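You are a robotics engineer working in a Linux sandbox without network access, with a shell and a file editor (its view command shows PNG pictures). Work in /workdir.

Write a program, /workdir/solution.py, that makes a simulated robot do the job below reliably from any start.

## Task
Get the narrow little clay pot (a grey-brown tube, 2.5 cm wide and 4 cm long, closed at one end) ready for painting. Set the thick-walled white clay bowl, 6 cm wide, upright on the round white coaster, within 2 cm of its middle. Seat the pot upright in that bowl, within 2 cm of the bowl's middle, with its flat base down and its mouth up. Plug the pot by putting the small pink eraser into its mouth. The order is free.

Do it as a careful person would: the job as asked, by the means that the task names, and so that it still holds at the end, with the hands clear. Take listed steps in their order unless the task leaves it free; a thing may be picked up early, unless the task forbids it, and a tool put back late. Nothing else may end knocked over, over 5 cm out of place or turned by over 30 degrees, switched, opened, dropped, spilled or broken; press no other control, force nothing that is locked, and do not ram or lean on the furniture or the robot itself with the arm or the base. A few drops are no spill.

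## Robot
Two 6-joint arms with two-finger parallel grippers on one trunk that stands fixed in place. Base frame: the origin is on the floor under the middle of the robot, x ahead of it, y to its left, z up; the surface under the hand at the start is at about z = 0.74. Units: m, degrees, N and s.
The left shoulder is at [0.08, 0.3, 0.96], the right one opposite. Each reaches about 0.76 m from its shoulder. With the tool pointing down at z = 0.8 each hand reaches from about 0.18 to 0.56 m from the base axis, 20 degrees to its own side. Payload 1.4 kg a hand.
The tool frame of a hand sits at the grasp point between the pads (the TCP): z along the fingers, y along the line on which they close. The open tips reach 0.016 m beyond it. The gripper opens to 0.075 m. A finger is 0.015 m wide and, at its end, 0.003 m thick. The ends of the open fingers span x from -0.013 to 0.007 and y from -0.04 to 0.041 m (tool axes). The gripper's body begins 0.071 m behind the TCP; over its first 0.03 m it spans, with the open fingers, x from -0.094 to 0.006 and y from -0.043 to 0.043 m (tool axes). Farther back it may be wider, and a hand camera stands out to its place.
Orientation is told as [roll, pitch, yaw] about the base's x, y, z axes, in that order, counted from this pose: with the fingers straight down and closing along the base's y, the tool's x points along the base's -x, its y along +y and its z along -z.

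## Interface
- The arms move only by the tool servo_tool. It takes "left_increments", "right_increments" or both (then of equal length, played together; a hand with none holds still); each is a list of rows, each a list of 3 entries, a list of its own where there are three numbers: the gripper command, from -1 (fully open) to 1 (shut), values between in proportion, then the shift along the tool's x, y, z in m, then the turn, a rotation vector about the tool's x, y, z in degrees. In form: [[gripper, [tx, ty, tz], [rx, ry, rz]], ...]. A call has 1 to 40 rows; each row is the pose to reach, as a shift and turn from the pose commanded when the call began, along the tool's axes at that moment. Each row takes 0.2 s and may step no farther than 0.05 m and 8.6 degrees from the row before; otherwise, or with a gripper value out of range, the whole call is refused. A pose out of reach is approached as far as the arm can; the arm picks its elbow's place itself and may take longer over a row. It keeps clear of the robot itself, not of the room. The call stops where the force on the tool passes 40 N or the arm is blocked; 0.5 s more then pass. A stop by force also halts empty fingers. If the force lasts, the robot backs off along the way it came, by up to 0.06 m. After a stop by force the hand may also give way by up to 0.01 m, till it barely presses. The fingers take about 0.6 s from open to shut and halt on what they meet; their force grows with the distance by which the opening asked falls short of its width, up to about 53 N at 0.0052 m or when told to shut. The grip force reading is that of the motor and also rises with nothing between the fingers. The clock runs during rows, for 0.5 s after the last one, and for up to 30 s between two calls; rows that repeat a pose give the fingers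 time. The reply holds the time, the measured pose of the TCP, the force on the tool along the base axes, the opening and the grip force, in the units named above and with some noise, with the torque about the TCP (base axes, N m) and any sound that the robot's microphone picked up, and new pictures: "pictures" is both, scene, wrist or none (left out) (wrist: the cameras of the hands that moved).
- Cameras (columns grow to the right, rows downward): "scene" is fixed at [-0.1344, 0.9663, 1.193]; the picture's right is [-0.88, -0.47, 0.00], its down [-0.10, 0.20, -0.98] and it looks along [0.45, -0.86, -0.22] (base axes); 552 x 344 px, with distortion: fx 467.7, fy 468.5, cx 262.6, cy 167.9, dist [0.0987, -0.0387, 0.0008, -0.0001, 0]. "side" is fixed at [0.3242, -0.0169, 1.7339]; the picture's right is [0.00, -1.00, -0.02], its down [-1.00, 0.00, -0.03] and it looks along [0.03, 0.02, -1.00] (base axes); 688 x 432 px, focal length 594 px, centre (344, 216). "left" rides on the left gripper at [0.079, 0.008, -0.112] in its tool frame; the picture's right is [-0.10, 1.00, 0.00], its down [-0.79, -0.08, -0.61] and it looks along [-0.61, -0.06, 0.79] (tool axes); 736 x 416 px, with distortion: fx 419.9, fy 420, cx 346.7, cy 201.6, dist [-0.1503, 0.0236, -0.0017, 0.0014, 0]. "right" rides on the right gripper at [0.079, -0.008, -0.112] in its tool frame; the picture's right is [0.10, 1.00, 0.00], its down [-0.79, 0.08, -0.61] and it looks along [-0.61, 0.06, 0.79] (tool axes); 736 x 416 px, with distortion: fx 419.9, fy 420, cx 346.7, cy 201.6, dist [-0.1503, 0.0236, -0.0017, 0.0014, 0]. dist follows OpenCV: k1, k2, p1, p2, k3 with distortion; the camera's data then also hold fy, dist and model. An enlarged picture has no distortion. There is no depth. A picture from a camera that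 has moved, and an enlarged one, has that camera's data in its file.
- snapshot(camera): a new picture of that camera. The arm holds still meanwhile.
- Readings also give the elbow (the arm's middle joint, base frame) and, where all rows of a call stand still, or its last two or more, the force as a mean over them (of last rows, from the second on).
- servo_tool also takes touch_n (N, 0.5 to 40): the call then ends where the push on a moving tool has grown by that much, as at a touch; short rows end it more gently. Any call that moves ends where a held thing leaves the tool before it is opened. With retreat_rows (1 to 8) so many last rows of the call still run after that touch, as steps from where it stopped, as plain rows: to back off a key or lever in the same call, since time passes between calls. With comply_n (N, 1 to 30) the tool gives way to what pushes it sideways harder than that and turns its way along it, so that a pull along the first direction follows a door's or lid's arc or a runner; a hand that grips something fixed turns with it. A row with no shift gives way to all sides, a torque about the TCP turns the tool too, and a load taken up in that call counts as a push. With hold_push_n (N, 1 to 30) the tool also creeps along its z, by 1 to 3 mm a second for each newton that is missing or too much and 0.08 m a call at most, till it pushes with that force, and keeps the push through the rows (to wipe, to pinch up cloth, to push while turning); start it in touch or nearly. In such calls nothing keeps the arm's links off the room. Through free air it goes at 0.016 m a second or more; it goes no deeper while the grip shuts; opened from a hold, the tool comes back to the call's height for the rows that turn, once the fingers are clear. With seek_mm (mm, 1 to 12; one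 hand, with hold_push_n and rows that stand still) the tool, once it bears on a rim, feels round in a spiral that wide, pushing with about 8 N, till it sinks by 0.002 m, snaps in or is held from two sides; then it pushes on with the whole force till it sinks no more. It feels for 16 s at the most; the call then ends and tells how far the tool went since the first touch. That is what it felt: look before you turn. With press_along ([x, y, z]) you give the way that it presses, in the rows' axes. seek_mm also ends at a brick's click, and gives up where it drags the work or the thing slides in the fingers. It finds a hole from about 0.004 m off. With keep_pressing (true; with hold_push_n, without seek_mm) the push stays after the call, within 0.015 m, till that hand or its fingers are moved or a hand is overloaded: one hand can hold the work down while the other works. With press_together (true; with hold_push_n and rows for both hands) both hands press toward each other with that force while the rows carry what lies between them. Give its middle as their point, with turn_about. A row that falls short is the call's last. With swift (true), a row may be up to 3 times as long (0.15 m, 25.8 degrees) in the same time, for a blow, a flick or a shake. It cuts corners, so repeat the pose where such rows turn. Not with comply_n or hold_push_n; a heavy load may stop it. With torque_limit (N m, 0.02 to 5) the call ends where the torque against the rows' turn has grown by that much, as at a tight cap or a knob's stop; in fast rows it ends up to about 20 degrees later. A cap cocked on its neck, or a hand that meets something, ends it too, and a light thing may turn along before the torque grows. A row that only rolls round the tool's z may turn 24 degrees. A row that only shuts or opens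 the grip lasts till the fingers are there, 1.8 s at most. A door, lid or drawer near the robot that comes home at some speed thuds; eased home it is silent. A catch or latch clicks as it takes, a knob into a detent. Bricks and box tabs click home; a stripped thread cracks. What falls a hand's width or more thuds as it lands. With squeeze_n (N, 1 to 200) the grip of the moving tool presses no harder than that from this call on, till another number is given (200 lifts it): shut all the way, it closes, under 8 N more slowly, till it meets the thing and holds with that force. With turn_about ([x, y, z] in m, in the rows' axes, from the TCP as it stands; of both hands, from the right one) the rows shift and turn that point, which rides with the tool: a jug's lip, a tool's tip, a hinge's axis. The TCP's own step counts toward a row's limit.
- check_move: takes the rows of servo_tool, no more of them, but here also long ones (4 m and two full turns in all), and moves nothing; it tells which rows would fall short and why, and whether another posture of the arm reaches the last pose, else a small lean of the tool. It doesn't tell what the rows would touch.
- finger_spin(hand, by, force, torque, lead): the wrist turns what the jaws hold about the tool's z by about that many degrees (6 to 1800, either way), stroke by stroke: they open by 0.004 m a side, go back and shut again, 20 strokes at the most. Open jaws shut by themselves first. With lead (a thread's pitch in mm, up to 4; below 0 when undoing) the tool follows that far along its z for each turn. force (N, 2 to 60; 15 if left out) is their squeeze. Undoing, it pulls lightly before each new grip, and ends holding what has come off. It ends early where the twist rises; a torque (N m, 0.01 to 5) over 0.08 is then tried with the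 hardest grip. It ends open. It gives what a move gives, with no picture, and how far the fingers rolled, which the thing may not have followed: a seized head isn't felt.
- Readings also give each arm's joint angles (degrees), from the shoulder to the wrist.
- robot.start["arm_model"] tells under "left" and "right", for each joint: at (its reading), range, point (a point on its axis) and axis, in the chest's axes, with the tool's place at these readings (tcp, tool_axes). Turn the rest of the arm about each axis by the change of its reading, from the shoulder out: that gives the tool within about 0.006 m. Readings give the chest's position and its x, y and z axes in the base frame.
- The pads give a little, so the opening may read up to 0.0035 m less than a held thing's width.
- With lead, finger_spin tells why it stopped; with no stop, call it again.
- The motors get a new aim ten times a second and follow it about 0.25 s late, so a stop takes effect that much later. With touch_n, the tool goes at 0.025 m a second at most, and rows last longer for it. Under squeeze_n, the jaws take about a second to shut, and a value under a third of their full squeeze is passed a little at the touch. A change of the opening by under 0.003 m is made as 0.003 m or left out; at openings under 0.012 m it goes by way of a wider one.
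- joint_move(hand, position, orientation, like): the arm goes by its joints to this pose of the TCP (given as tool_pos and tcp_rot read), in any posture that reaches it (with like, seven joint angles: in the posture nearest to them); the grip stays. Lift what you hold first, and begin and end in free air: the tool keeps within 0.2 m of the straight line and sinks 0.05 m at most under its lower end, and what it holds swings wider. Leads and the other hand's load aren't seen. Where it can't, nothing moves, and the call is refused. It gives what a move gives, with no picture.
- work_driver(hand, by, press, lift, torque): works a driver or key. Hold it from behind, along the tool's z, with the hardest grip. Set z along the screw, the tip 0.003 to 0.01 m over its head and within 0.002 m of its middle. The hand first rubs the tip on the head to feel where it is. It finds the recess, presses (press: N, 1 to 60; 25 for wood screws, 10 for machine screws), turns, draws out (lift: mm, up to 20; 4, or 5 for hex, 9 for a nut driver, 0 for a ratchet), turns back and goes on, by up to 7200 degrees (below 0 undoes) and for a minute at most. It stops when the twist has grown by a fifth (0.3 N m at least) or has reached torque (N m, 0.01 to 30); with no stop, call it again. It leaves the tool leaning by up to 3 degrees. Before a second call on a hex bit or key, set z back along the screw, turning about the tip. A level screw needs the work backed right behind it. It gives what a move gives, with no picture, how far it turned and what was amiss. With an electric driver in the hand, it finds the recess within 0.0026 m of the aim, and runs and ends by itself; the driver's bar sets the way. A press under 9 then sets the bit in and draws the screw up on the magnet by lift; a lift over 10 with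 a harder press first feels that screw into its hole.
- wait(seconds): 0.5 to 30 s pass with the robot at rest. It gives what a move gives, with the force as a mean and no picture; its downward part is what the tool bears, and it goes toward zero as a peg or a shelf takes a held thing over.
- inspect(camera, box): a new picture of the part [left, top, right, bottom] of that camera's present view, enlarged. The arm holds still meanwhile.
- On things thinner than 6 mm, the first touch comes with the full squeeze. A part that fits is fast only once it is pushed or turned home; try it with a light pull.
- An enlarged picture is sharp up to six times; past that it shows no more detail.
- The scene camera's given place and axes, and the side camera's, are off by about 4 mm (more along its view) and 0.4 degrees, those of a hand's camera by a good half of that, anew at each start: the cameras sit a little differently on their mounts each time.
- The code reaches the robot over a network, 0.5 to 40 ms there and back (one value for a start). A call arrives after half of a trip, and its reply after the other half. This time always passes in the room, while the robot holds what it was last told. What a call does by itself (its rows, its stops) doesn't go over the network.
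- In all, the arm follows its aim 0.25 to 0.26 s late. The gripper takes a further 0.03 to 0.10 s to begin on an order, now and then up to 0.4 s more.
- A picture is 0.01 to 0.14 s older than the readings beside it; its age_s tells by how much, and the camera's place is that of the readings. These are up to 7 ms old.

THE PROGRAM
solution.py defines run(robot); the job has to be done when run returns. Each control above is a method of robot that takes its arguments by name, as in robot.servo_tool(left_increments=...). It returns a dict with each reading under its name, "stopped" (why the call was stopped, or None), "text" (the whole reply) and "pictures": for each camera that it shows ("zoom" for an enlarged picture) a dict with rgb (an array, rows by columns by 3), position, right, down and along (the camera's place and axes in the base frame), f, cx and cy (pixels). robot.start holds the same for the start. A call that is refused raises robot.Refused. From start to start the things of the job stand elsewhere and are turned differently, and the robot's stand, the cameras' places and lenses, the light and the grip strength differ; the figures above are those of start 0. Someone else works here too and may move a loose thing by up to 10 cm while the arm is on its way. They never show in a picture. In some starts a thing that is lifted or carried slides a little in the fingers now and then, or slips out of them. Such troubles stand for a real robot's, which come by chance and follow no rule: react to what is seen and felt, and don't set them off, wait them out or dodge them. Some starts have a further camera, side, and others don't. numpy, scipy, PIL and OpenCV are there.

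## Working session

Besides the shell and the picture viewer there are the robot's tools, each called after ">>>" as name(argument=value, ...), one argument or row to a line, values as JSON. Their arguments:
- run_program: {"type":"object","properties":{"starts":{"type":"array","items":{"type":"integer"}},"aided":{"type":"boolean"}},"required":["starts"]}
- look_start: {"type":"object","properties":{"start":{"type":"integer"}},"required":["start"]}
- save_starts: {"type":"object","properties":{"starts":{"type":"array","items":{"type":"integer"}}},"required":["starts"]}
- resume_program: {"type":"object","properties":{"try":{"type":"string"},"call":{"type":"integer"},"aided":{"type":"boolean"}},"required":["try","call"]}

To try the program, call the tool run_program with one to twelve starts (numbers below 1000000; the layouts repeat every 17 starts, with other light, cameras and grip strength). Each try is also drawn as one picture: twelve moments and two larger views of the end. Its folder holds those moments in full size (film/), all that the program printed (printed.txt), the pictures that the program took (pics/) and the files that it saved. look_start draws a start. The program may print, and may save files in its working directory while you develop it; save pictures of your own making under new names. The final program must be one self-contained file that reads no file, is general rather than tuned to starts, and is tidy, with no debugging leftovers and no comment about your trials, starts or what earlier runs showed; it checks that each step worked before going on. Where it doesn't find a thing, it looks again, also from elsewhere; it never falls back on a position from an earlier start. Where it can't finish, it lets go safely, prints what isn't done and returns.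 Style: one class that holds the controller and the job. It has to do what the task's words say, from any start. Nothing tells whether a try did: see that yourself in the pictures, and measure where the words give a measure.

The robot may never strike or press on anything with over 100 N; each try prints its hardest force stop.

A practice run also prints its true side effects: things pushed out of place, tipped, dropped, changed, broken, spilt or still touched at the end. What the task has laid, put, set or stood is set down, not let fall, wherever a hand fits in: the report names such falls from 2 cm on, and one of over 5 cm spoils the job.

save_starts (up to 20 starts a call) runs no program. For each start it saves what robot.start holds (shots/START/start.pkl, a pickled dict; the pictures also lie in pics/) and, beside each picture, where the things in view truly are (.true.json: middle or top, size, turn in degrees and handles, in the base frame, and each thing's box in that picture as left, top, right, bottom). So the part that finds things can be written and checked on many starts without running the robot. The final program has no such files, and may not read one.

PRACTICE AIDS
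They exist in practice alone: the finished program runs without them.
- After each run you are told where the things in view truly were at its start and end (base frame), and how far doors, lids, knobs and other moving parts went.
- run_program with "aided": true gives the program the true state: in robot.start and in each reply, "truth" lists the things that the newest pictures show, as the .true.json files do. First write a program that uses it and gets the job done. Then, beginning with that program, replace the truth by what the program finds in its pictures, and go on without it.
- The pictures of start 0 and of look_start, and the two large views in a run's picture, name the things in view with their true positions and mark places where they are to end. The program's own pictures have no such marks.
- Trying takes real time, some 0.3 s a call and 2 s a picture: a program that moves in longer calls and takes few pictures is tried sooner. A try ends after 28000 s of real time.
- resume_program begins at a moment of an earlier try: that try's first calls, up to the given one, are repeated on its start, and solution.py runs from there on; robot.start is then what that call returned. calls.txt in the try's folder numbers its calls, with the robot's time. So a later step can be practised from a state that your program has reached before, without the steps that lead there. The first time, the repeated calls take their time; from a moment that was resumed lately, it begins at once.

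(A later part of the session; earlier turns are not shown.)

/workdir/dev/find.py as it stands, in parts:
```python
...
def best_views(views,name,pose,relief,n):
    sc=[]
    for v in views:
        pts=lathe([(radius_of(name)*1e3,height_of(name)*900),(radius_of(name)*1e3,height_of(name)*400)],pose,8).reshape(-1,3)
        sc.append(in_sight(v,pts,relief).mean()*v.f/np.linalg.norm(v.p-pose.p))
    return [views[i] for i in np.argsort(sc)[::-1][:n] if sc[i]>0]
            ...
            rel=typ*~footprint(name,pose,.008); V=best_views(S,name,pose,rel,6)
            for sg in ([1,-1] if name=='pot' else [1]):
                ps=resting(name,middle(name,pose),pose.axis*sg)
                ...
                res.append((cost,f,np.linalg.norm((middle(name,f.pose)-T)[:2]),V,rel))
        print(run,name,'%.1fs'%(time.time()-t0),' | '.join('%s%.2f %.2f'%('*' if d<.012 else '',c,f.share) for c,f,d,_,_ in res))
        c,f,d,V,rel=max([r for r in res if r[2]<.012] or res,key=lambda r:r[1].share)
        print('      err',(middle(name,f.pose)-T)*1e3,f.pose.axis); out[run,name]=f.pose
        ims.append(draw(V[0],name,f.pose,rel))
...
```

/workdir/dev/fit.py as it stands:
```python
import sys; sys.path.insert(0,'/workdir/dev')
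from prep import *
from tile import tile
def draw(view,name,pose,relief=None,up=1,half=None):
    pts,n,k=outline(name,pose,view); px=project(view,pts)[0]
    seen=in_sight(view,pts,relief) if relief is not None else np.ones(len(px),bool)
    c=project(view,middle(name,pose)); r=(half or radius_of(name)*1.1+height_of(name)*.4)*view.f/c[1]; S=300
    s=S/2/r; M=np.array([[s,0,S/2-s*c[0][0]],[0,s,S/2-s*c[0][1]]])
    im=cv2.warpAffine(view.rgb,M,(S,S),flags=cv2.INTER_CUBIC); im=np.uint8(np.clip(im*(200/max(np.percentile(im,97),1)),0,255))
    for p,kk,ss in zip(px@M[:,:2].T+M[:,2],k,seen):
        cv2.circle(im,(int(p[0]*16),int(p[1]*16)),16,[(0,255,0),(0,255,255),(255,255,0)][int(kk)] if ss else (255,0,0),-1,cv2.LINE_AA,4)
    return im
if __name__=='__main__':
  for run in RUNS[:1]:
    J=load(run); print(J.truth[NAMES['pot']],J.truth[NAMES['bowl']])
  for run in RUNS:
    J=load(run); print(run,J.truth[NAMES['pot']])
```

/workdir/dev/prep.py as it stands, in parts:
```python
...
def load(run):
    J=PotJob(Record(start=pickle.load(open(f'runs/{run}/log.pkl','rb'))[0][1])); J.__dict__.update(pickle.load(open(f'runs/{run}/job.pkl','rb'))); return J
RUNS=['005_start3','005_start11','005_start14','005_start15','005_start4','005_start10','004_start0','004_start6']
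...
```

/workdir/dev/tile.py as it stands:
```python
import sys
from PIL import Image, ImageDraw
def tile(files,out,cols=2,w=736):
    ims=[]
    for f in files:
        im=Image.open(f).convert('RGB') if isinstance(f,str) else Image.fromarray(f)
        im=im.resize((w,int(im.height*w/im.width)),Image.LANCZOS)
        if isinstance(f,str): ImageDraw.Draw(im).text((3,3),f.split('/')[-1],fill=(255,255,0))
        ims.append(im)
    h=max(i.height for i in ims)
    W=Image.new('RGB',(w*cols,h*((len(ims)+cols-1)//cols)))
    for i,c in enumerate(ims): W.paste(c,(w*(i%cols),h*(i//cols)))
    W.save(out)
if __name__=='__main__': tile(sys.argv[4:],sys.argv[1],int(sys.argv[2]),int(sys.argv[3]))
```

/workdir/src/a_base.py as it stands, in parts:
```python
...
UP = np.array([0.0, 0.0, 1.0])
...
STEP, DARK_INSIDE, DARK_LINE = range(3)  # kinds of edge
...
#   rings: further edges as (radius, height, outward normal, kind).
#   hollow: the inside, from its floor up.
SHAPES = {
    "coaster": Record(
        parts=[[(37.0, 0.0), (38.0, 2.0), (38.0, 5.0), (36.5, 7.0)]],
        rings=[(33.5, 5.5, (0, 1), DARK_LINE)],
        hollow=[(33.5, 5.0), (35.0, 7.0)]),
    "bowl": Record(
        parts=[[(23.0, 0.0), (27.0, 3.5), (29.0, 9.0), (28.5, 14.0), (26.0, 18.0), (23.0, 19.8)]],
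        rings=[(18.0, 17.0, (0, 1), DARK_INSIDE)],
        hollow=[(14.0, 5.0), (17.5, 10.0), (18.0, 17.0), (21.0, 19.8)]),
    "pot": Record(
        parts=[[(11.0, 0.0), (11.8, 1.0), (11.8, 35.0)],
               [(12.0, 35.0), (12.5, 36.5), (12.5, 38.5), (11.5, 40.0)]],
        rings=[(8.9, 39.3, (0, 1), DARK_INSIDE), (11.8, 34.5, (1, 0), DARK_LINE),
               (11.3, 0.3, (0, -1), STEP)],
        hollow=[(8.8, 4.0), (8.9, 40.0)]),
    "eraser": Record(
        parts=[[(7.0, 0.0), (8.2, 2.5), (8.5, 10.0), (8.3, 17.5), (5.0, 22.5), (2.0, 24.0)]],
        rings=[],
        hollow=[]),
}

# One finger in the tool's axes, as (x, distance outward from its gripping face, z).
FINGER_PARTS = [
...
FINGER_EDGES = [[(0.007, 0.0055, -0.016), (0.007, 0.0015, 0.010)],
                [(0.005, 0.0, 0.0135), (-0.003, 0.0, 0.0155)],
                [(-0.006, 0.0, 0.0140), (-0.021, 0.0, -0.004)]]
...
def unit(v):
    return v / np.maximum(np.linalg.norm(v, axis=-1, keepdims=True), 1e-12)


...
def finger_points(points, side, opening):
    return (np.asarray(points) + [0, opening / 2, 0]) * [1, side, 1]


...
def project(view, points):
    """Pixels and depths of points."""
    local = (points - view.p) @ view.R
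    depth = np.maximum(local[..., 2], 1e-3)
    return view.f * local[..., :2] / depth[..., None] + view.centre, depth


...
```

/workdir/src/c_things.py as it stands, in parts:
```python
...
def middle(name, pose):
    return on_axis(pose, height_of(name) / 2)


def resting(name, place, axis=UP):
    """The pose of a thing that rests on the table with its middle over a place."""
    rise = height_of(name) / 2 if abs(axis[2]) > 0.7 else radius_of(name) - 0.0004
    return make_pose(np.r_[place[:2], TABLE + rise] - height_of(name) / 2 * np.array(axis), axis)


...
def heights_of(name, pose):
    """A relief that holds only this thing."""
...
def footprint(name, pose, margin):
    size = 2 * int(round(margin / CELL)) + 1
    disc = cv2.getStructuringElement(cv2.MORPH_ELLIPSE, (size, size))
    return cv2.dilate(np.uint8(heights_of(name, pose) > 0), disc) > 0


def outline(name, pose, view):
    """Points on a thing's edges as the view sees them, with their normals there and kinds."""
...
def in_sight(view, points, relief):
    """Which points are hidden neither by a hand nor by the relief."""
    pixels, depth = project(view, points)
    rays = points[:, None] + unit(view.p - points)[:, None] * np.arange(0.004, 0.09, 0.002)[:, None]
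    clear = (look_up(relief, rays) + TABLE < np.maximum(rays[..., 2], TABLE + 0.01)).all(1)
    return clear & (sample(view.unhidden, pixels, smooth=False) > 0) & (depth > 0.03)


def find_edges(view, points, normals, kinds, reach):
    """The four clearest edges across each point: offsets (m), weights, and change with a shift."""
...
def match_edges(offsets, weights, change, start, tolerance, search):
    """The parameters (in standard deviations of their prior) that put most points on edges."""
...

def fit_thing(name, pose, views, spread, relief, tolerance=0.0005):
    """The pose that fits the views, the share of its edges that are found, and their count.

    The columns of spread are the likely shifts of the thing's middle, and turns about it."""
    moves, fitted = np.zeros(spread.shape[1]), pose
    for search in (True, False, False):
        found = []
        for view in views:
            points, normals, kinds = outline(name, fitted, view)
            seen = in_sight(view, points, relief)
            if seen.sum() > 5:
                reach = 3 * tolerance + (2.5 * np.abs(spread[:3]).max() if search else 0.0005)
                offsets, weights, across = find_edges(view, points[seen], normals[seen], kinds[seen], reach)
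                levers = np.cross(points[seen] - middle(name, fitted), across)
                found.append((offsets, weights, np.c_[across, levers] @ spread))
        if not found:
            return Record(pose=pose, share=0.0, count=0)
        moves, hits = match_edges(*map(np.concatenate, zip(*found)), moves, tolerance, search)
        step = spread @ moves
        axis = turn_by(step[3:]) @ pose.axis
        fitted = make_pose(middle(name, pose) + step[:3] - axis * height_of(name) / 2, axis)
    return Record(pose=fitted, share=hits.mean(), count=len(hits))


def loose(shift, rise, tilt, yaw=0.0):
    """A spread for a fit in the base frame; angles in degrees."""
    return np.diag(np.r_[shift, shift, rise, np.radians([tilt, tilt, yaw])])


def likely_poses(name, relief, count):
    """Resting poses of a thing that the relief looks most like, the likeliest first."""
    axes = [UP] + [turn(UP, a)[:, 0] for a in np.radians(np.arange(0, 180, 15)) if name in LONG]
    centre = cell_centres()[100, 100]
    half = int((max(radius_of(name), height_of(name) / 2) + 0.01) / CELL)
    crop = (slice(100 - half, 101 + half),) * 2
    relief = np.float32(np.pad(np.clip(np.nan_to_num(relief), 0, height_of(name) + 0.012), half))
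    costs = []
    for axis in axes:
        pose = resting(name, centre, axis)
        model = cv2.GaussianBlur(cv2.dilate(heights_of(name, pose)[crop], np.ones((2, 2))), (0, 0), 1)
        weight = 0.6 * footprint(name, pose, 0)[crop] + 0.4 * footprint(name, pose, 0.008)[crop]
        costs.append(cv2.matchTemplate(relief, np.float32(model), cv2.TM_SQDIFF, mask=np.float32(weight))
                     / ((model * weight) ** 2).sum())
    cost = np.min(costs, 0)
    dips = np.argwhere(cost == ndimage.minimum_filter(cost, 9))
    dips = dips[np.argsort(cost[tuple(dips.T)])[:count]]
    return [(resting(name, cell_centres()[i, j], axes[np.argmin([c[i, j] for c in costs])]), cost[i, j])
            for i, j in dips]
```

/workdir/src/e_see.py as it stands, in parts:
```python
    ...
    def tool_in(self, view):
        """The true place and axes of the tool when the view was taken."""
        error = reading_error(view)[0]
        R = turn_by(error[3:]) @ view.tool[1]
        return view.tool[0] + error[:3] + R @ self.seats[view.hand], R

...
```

View /workdir/view/b.png

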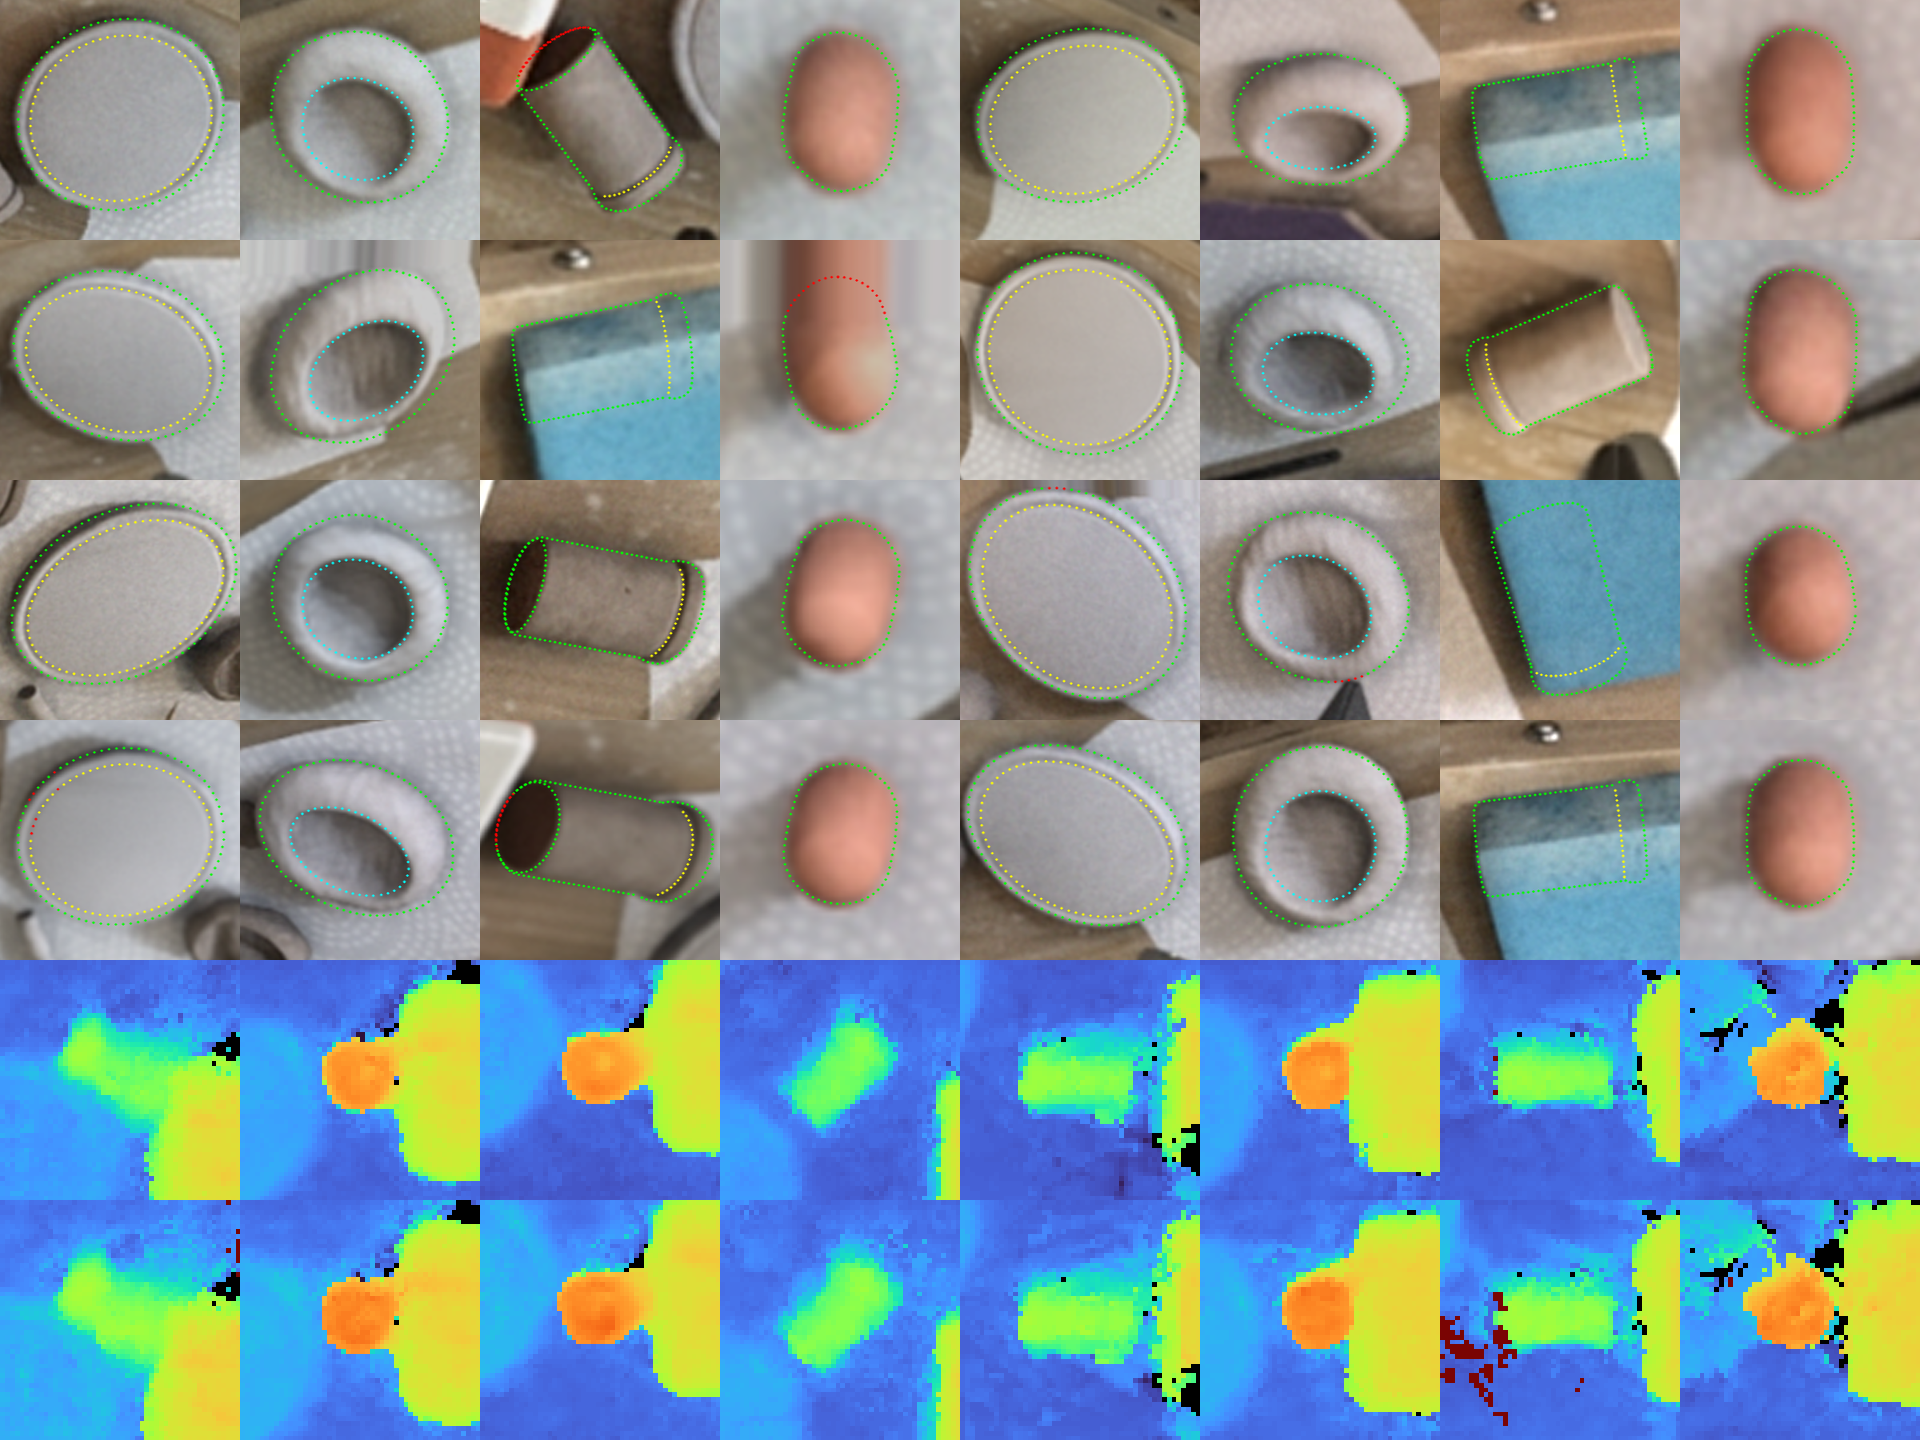

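```bash
cd /workdir && python - <<'E'
s=open('src/c_things.py').read()
s=s.replace('''        model = cv2.GaussianBlur(cv2.dilate(heights_of(name, pose)[crop], np.ones((2, 2))), (0, 0), 1)
        weight = 0.6 * footprint(name, pose, 0)[crop] + 0.4 * footprint(name, pose, 0.008)[crop]
''','''        model = cv2.morphologyEx(heights_of(name, pose), cv2.MORPH_CLOSE, np.ones((9, 9)))[crop]
        model = cv2.GaussianBlur(cv2.dilate(model, np.ones((3, 3))) + model, (0, 0), 0.8) / 2
        weight = 0.4 * footprint(name, pose, 0)[crop] + 0.6 * footprint(name, pose, 0.01)[crop]
''')
open('src/c_things.py','w').write(s)
s=open('dev/find.py').read()
s=s.replace("r[2]<.012","r[2]<.025").replace("d<.012","d<.025").replace("if name=='pot' else","if name=='pot' else").replace("""        print('      err',(middle(name,f.pose)-T)*1e3,f.pose.axis); out""","        out")
s=s.replace("print(run,name,","if name in sys.argv: print(run,name,")
open('dev/find.py','w').write(s)
E
python dev/find.py pot eraser coaster
cat > dev/calib.py <<'E'
import sys; sys.path.insert(0,'/workdir/dev')
from find import *
P=pickle.load(open('dev/poses.pkl','rb')); JJ={r:load(r) for r in RUNS}
for name in sys.argv[1:]:
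    sh=SHAPES[name]; ims=[]
    for it in range(5):
        verts=[v for p in sh.parts for v in p]; nv=len(verts); V0=np.array(verts+[r[:2] for r in sh.rings],float)
        N=np.eye(2*len(V0))/1.0**2; b=np.zeros(2*len(V0)); shares=[]
        for run,J in JJ.items():
            pose=P[run,name]; rel=np.nan_to_num(J.relief[0])*~footprint(name,pose,.008)
            ok=lambda z:any(z.parent in k for k in J.matches)
            Z=[z for z in J.zooms if z.tag==name and ok(z)]
            V=Z+best_views(J.views,name,pose,rel,6)
            lying=abs(pose.axis[2])<.7
            sp=loose(.001,.0001 if not lying else .0004,1,3)
            pose=resting(name,middle(name,pose),unit(pose.axis*[1,1,0]) if lying else UP)
            f=fit_thing(name,pose,V,sp,rel,.0005); pose=P[run,name]=f.pose; shares.append(f.share)
            if it==4: ims+=[draw(z,name,pose,rel) for z in Z[:2]]
            rows=[];rhs=[]
            for v in V:
                pts,n,k=outline(name,pose,v); s=in_sight(v,pts,rel)
                if s.sum()<6: continue
                pts,n,k=pts[s],n[s],k[s]; off,w,ac=find_edges(v,pts,n,k,.002)
                sc=w*np.exp(-.5*(off/(.0009 if it<3 else .0006))**2); j=sc.argmax(1); d=off[np.arange(len(j)),j]; ww=np.sqrt(sc.max(1))*(1.5 if v in Z else 1) if False else np.sqrt(sc.max(1))
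                h=(pts-pose.p)@pose.axis; rad=pts-pose.p-h[:,None]*pose.axis; r=np.linalg.norm(rad,axis=1); rad=unit(rad)
                for i in range(len(pts)):
                    row=np.zeros((len(V0),2)); g=np.array([ac[i]@rad[i],ac[i]@pose.axis]); x=np.array([r[i],h[i]])*1e3
                    ring=[q for q,rr in enumerate(sh.rings) if rr[3]==k[i] and np.linalg.norm(x-rr[:2])<.2]
                    if ring: row[nv+ring[0]]=g
                    else:
                        dd=np.abs(V0[:nv,1]-x[1])+1e-4; a=np.argsort(dd+.1*np.abs(V0[:nv,0]-x[0]))[0]
                        o=a+1 if (x[1]>V0[a,1] and a+1<nv) or a==0 else a-1
                        t=dd[o]/(dd[o]+dd[a]); row[a]=g*t; row[o]=g*(1-t)
                    rows.append(np.r_[row.ravel(),np.r_[ac[i],np.cross(pts[i]-middle(name,pose),ac[i])]@sp*1e3]*ww[i]/1.5); rhs.append(d[i]*1e3*ww[i]/1.5)
            A=np.array(rows);y=np.array(rhs); H=A.T@A; H[-6:,-6:]+=np.eye(6); g=A.T@y
            K=H[:-6,-6:]@np.linalg.inv(H[-6:,-6:]); N+=H[:-6,:-6]-K@H[-6:,:-6]; b+=g[:-6]-K@g[-6:]
        fix=np.zeros(len(b)); fix[1]=1e5; fix[2*nv-1]=1e5 if name!='eraser' else 0
        fix[1::2]+=30
        V1=V0+np.linalg.solve(N+np.diag(fix),b).reshape(-1,2); q=0
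        for p in sh.parts:
            for i in range(len(p)): p[i]=tuple(np.round(V1[q],2).tolist()); q+=1
        for i,r in enumerate(sh.rings): sh.rings[i]=tuple(np.round(V1[nv+i],2).tolist())+r[2:]
        print(name,it,np.array(shares))
    print(sh.parts,sh.rings); tile(ims[:16],f'view/cal_{name}.png',8,240)
E
python dev/calib.py coaster bowl pot eraser; python -c "
import cv2,numpy as np
cv2.imwrite('/workdir/view/a.png',np.vstack([cv2.imread(f'/workdir/view/cal_{n}.png') for n in ('coaster','bowl','pot','eraser')]))"
```

```text
005_start3 coaster 0.3s *0.15 0.43 | 0.27 0.16 | 0.27 0.20 | 0.34 0.19 | 0.35 0.20
005_start3 pot 0.8s *0.13 0.71 | *0.13 0.58 | 0.17 0.19 | 0.17 0.31 | 0.17 0.25 | 0.17 0.26 | 0.19 0.32 | 0.19 0.32 | 0.20 0.22 | 0.20 0.25
005_start3 eraser 0.3s *0.04 0.92 | 0.18 0.34 | 0.21 0.39 | 0.23 0.33 | 0.24 0.24
005_start11 coaster 0.3s *0.12 0.44 | 0.29 0.16 | 0.31 0.19 | 0.35 0.27 | 0.41 0.14
005_start11 pot 0.7s *0.12 0.65 | *0.12 0.40 | 0.19 0.28 | 0.19 0.23 | 0.19 0.22 | 0.19 0.33 | 0.19 0.27 | 0.19 0.22 | 0.21 0.23 | 0.21 0.23
005_start11 eraser 0.3s *0.11 0.91 | 0.25 0.33 | 0.25 0.35 | 0.31 0.25 | 0.31 0.30
005_start14 coaster 0.3s *0.11 0.41 | 0.30 0.20 | 0.37 0.18 | 0.38 0.20 | 0.38 0.20
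005_start14 pot 0.8s *0.11 0.62 | *0.11 0.44 | 0.16 0.31 | 0.16 0.27 | 0.20 0.24 | 0.20 0.29 | 0.21 0.25 | 0.21 0.30 | 0.23 0.19 | 0.23 0.22
005_start14 eraser 0.3s *0.07 0.88 | 0.24 0.36 | 0.25 0.36 | 0.29 0.25 | 0.30 0.36
005_start15 coaster 0.3s *0.05 0.50 | 0.31 0.22 | 0.31 0.22 | 0.34 0.21 | 0.41 0.15
005_start15 pot 0.8s *0.04 0.53 | *0.04 0.62 | 0.16 0.28 | 0.16 0.32 | 0.19 0.36 | 0.19 0.33 | 0.20 0.29 | 0.20 0.33 | 0.22 0.43 | 0.22 0.35
005_start15 eraser 0.3s *0.10 0.86 | 0.23 0.47 | 0.23 0.27 | 0.24 0.39 | 0.26 0.41
005_start4 coaster 0.3s *0.06 0.54 | 0.27 0.22 | 0.28 0.22 | 0.38 0.18 | 0.42 0.11
005_start4 pot 0.8s *0.06 0.63 | *0.06 0.47 | 0.18 0.25 | 0.18 0.31 | 0.19 0.29 | 0.19 0.29 | 0.20 0.28 | 0.20 0.29 | 0.20 0.23 | 0.20 0.25
005_start4 eraser 0.3s *0.07 0.86 | 0.23 0.31 | 0.23 0.50 | 0.24 0.41 | 0.24 0.29
005_start10 coaster 0.3s *0.06 0.49 | 0.29 0.18 | 0.30 0.23 | 0.33 0.18 | 0.42 0.20
005_start10 pot 0.8s *0.13 0.65 | *0.13 0.51 | 0.17 0.22 | 0.17 0.22 | 0.18 0.22 | 0.18 0.21 | 0.22 0.21 | 0.22 0.29 | 0.22 0.13 | 0.22 0.17
005_start10 eraser 0.3s *0.08 0.90 | 0.22 0.27 | 0.23 0.38 | 0.23 0.26 | 0.25 0.35
004_start0 coaster 0.2s *0.13 0.42 | 0.32 0.24 | 0.38 0.20 | 0.60 0.16 | 0.61 0.11
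004_start0 pot 0.8s *0.06 0.56 | *0.06 0.41 | 0.18 0.24 | 0.18 0.28 | 0.18 0.23 | 0.18 0.24 | 0.20 0.32 | 0.20 0.31 | 0.20 0.24 | 0.20 0.27
004_start0 eraser 0.3s *0.08 0.83 | 0.18 0.30 | 0.20 0.38 | 0.22 0.50 | 0.26 0.32
004_start6 coaster 0.2s *0.34 0.47 | 0.36 0.20 | 0.44 0.19 | 0.55 0.27 | 0.63 0.19
004_start6 pot 0.8s *0.11 0.65 | *0.11 0.51 | 0.19 0.37 | 0.19 0.32 | 0.20 0.25 | 0.20 0.25 | 0.20 0.26 | 0.20 0.27 | 0.21 0.16 | 0.21 0.19
004_start6 eraser 0.3s *0.14 0.83 | 0.20 0.39 | 0.20 0.31 | 0.27 0.30 | 0.29 0.49
coaster 0 [0.46 0.38 0.4  0.43 0.43 0.37 0.54 0.49]
coaster 1 [0.5  0.49 0.42 0.53 0.57 0.42 0.6  0.51]
coaster 2 [0.54 0.56 0.45 0.59 0.62 0.46 0.62 0.57]
coaster 3 [0.56 0.58 0.46 0.6  0.62 0.47 0.61 0.59]
coaster 4 [0.57 0.59 0.47 0.6  0.62 0.47 0.62 0.59]
[[(37.4, 0.0), (37.78, 2.04), (38.3, 5.22), (37.41, 7.0)]] [(34.13, 6.97, (0, 1), 2)]
bowl 0 [0.42 0.29 0.28 0.35 0.38 0.48 0.43 0.45]
bowl 1 [0.46 0.32 0.28 0.35 0.39 0.5  0.47 0.46]
bowl 2 [0.47 0.34 0.28 0.36 0.39 0.5  0.49 0.46]
bowl 3 [0.48 0.35 0.28 0.36 0.39 0.5  0.49 0.46]
bowl 4 [0.49 0.35 0.28 0.37 0.39 0.5  0.5  0.47]
[[(23.66, -0.0), (27.66, 3.68), (29.39, 9.16), (28.8, 14.06), (25.82, 17.74), (21.72, 19.8)]] [(18.01, 17.56, (0, 1), 1)]
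pot 0 [0.65 0.62 0.57 0.6  0.65 0.58 0.69 0.62]
pot 1 [0.65 0.66 0.6  0.62 0.67 0.6  0.7  0.65]
pot 2 [0.65 0.65 0.61 0.64 0.67 0.61 0.7  0.66]
pot 3 [0.64 0.65 0.61 0.64 0.68 0.62 0.7  0.67]
pot 4 [0.65 0.66 0.62 0.64 0.68 0.62 0.7  0.68]
[[(11.16, 0.0), (11.76, 0.91), (12.19, 35.01)], [(12.86, 34.96), (12.9, 36.51), (12.62, 38.63), (9.02, 40.0)]] [(9.03, 39.13, (0, 1), 1), (11.55, 34.33, (1, 0), 2), (11.31, 0.13, (0, -1), 0)]
eraser 0 [0.77 0.6  0.73 0.73 0.72 0.74 0.8  0.75]
eraser 1 [0.84 0.66 0.79 0.84 0.83 0.85 0.91 0.85]
eraser 2 [0.85 0.67 0.79 0.86 0.84 0.87 0.92 0.86]
eraser 3 [0.85 0.67 0.79 0.86 0.84 0.87 0.92 0.86]
eraser 4 [0.85 0.67 0.79 0.86 0.84 0.87 0.92 0.87]
[[(7.15, 0.0), (8.25, 2.3), (8.54, 10.13), (7.98, 17.72), (6.37, 21.94), (3.49, 24.28)]] []
```

View /workdir/view/a.png

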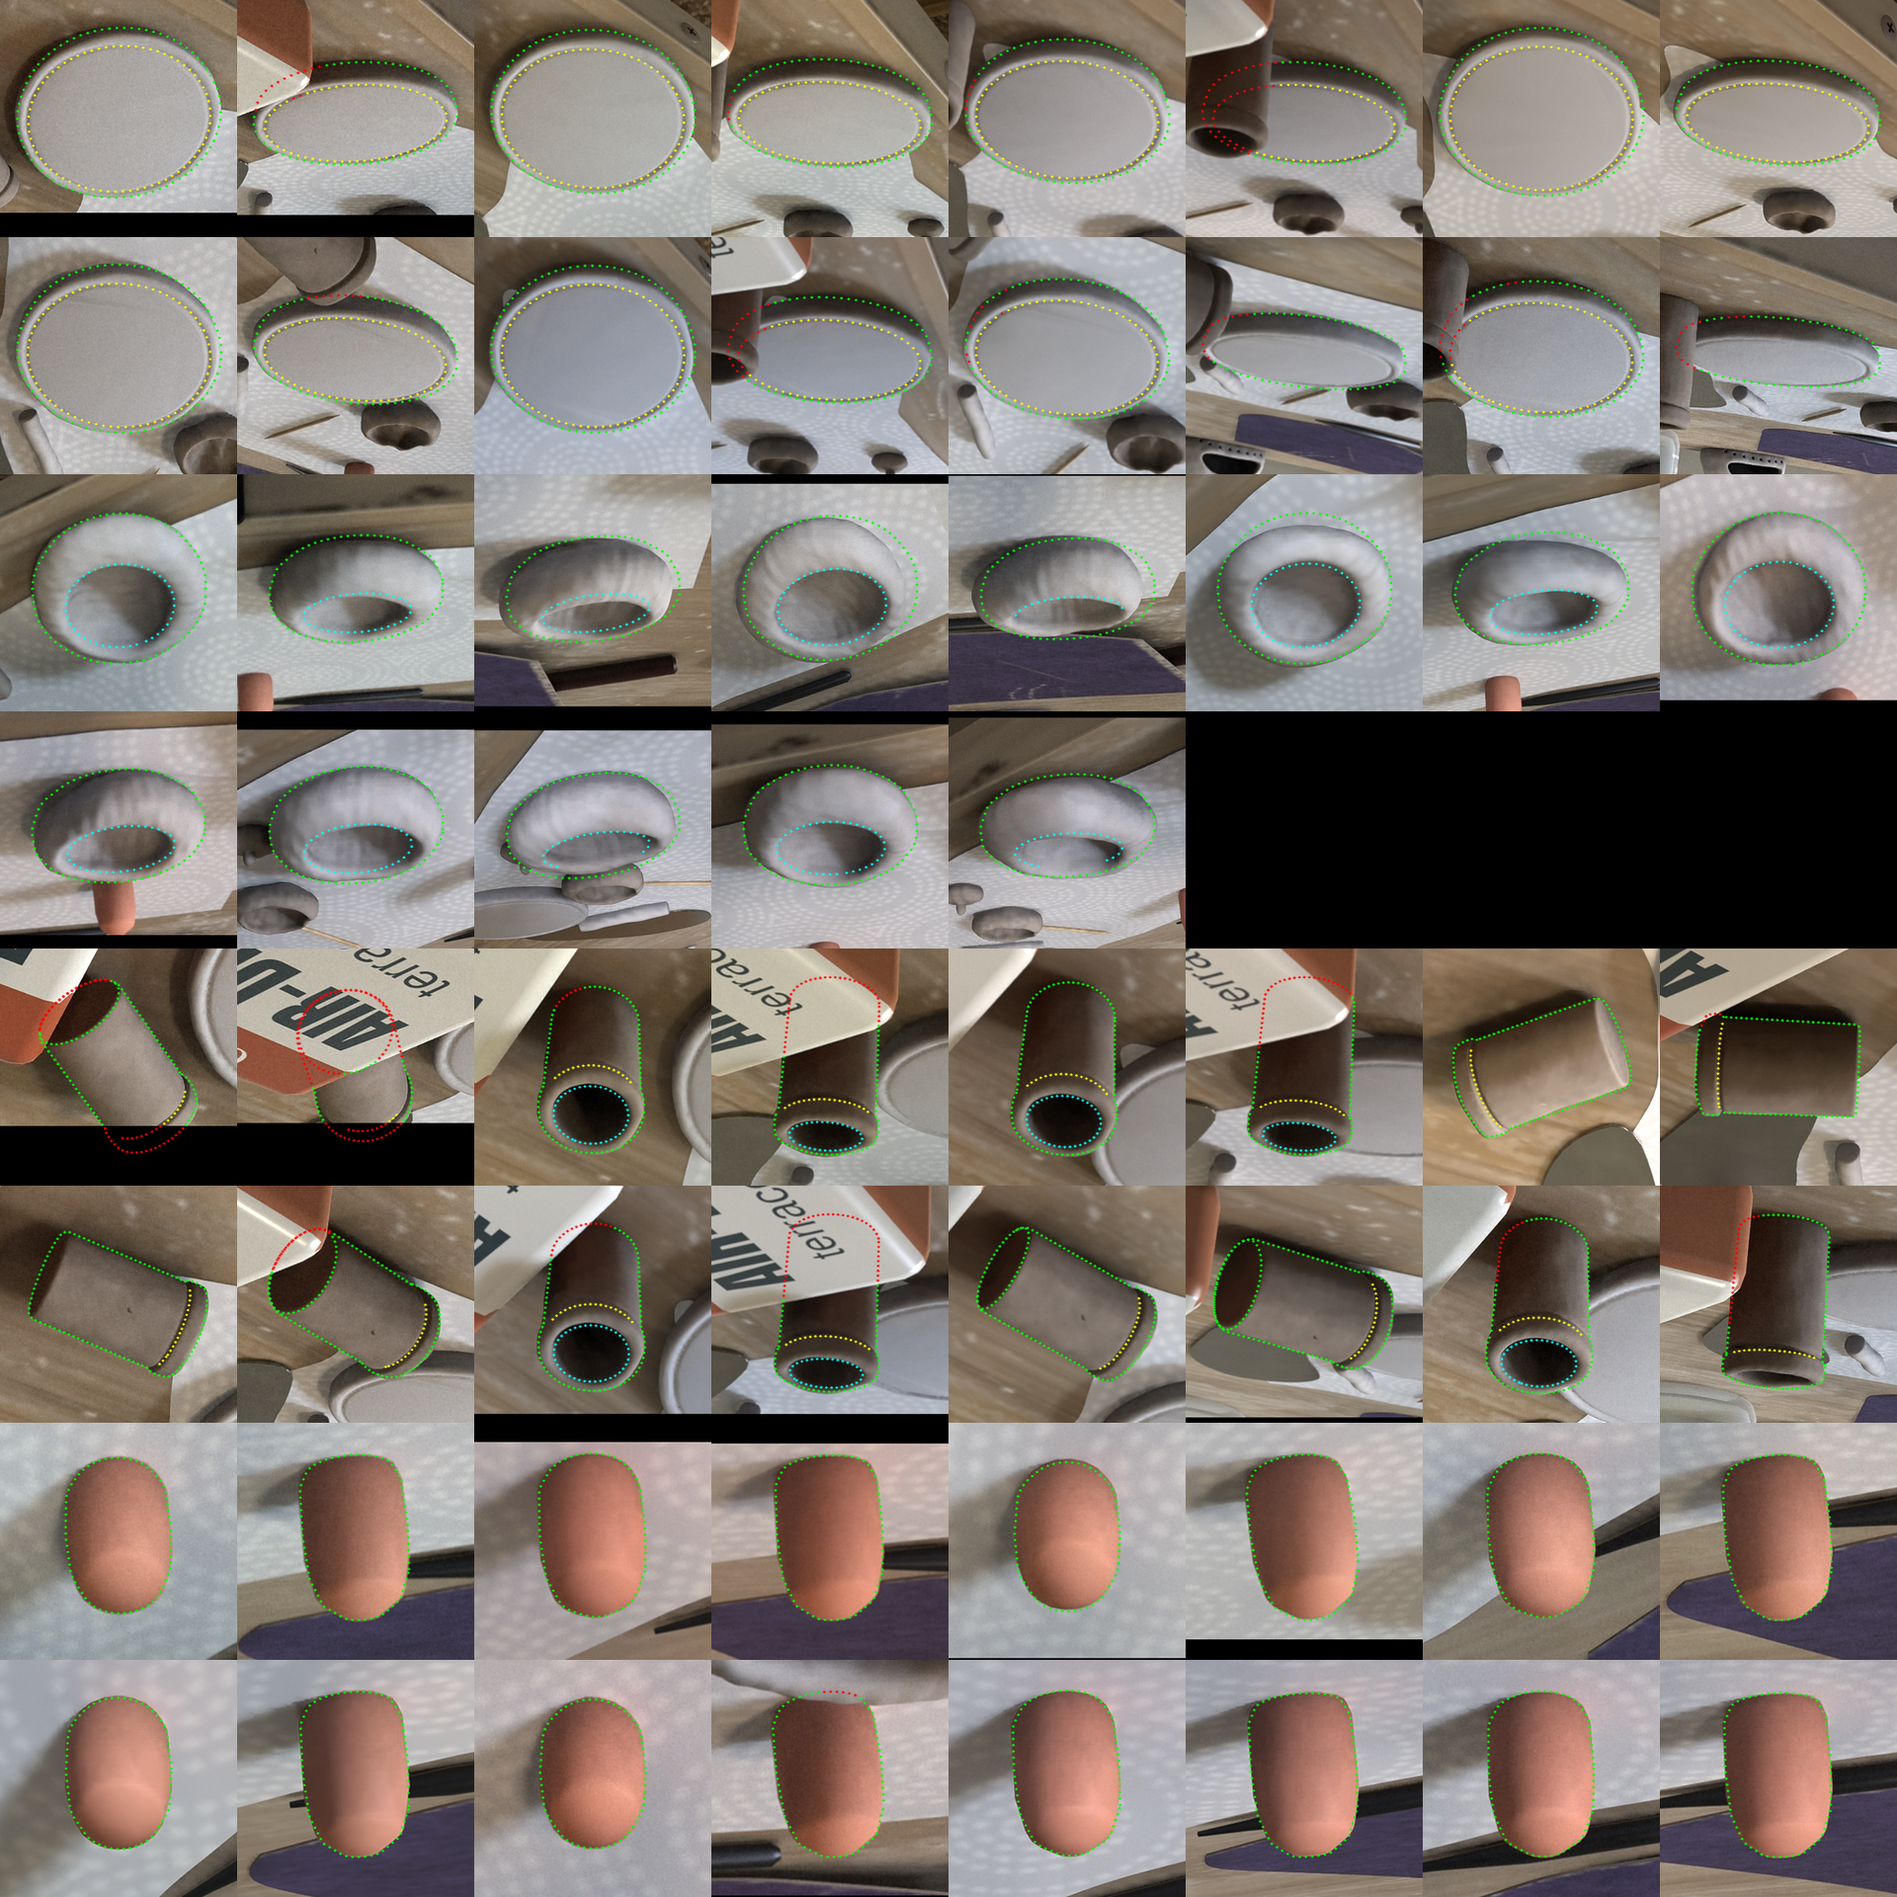

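```bash
cd /workdir && python - <<'E'
import re
s=open('src/a_base.py').read()
a=s.index('SHAPES = {'); b=s.index('# One finger in')
s=s[:a]+'''SHAPES = {
    "coaster": Record(
        parts=[[(37.4, 0.0), (37.8, 2.0), (38.3, 5.2), (37.4, 7.0)]],
        rings=[(34.1, 6.9, (0, 1), DARK_LINE)],
        hollow=[(33.5, 6.5)], roughness=0.4),
    "bowl": Record(
        parts=[[(23.0, 0.0), (27.3, 3.7), (29.1, 9.2), (28.5, 14.0), (25.6, 17.7), (21.7, 19.8)]],
        rings=[(18.0, 17.6, (0, 1), DARK_INSIDE)],
        hollow=[(14.0, 5.0), (17.5, 10.0), (18.0, 17.6)], roughness=1.0),
    "pot": Record(
        parts=[[(11.2, 0.0), (11.8, 0.9), (12.1, 35.0)],
               [(12.7, 35.0), (12.8, 36.5), (12.6, 38.6), (10.5, 40.0)]],
        rings=[(9.0, 39.2, (0, 1), DARK_INSIDE), (11.6, 34.4, (1, 0), DARK_LINE),
               (11.3, 0.1, (0, -1), STEP)],
        hollow=[(8.8, 4.0), (9.0, 39.2)], roughness=0.3),
    "eraser": Record(
        parts=[[(7.2, 0.0), (8.3, 2.3), (8.5, 10.1), (8.0, 17.7), (6.4, 21.9), (3.5, 24.2)]],
        rings=[], hollow=[], roughness=0.3),
}

'''+s[b:]
s=s.replace("#   hollow: the inside, from its floor up.\n","#   hollow: the inside, from its floor up.\n#   roughness: how far the real thing departs from this.\n")
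open('src/a_base.py','w').write(s)
s=open('src/c_things.py').read()
s=s.replace("def fit_thing(name, pose, views, spread, relief, tolerance=0.0005):","def fit_thing(name, pose, views, spread, relief, slack=0.0003):")
s=s.replace("    moves, fitted = np.zeros(spread.shape[1]), pose\n","    moves, fitted = np.zeros(spread.shape[1]), pose\n    tolerance = np.hypot(slack, SHAPES[name].roughness / 1000)\n")
s+='''

def fit_fingers(views):
    """The shift of the fingers, in the tool's axes, from where these views of one hand expect them."""
    seat = np.zeros(3)
    for search in (True, False, False):
        found = []
        for view, side, edge in ((v, s, e) for v in views for s in (-1, 1) for e in FINGER_EDGES):
            p, R = view.true_tool
            points = p + (np.linspace(*finger_points(edge, side, view.opening), 10) + seat) @ R.T
            ends = project(view, points[[0, -1]])[0]
            normals = np.tile(unit(ends[1] - ends[0])[::-1] * [1, -1], (10, 1))
            normals *= np.sign(np.diff(project(view, points[0] + [[0, 0, 0], -R[:, 2] + 0 * p] * np.array(0.001))[0], axis=0) @ normals[0] + 1e-9)
            offsets, weights, across = find_edges(view, points, normals, np.full(10, STEP), 0.007 if search else 0.0015)
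            found.append((offsets, weights, across @ R * 0.002))
        seat = 0.002 * match_edges(*map(np.concatenate, zip(*found)), seat / 0.002, 0.0003, search)[0]
    return seat
'''
open('src/c_things.py','w').write(s)
E
cat > dev/t.py <<'E'
import sys; sys.path.insert(0,'/workdir/dev')
from fit import *
ims=[]
for run in RUNS[:3]:
  J=load(run)
  for v in (J.views[J.nsurvey],J.views[-2]):
    p,R=J.tool_in(v); im=cv2.resize(np.uint8(255*(v.rgb/255)**.6),None,fx=3,fy=3,interpolation=cv2.INTER_CUBIC)
    for side in (-1,1):
        for e in FINGER_EDGES:
            px=project(v,p+np.linspace(*finger_points(e,side,v.opening),10)@R.T)[0]*3+1
            for q in px: cv2.circle(im,tuple(int(x) for x in q),2,(0,255,0),-1)
    ims.append(im[450:1300,600:1800])
tile(ims,'view/a.png',3,630)
E
python dev/t.py
```

```text
(no output)
```

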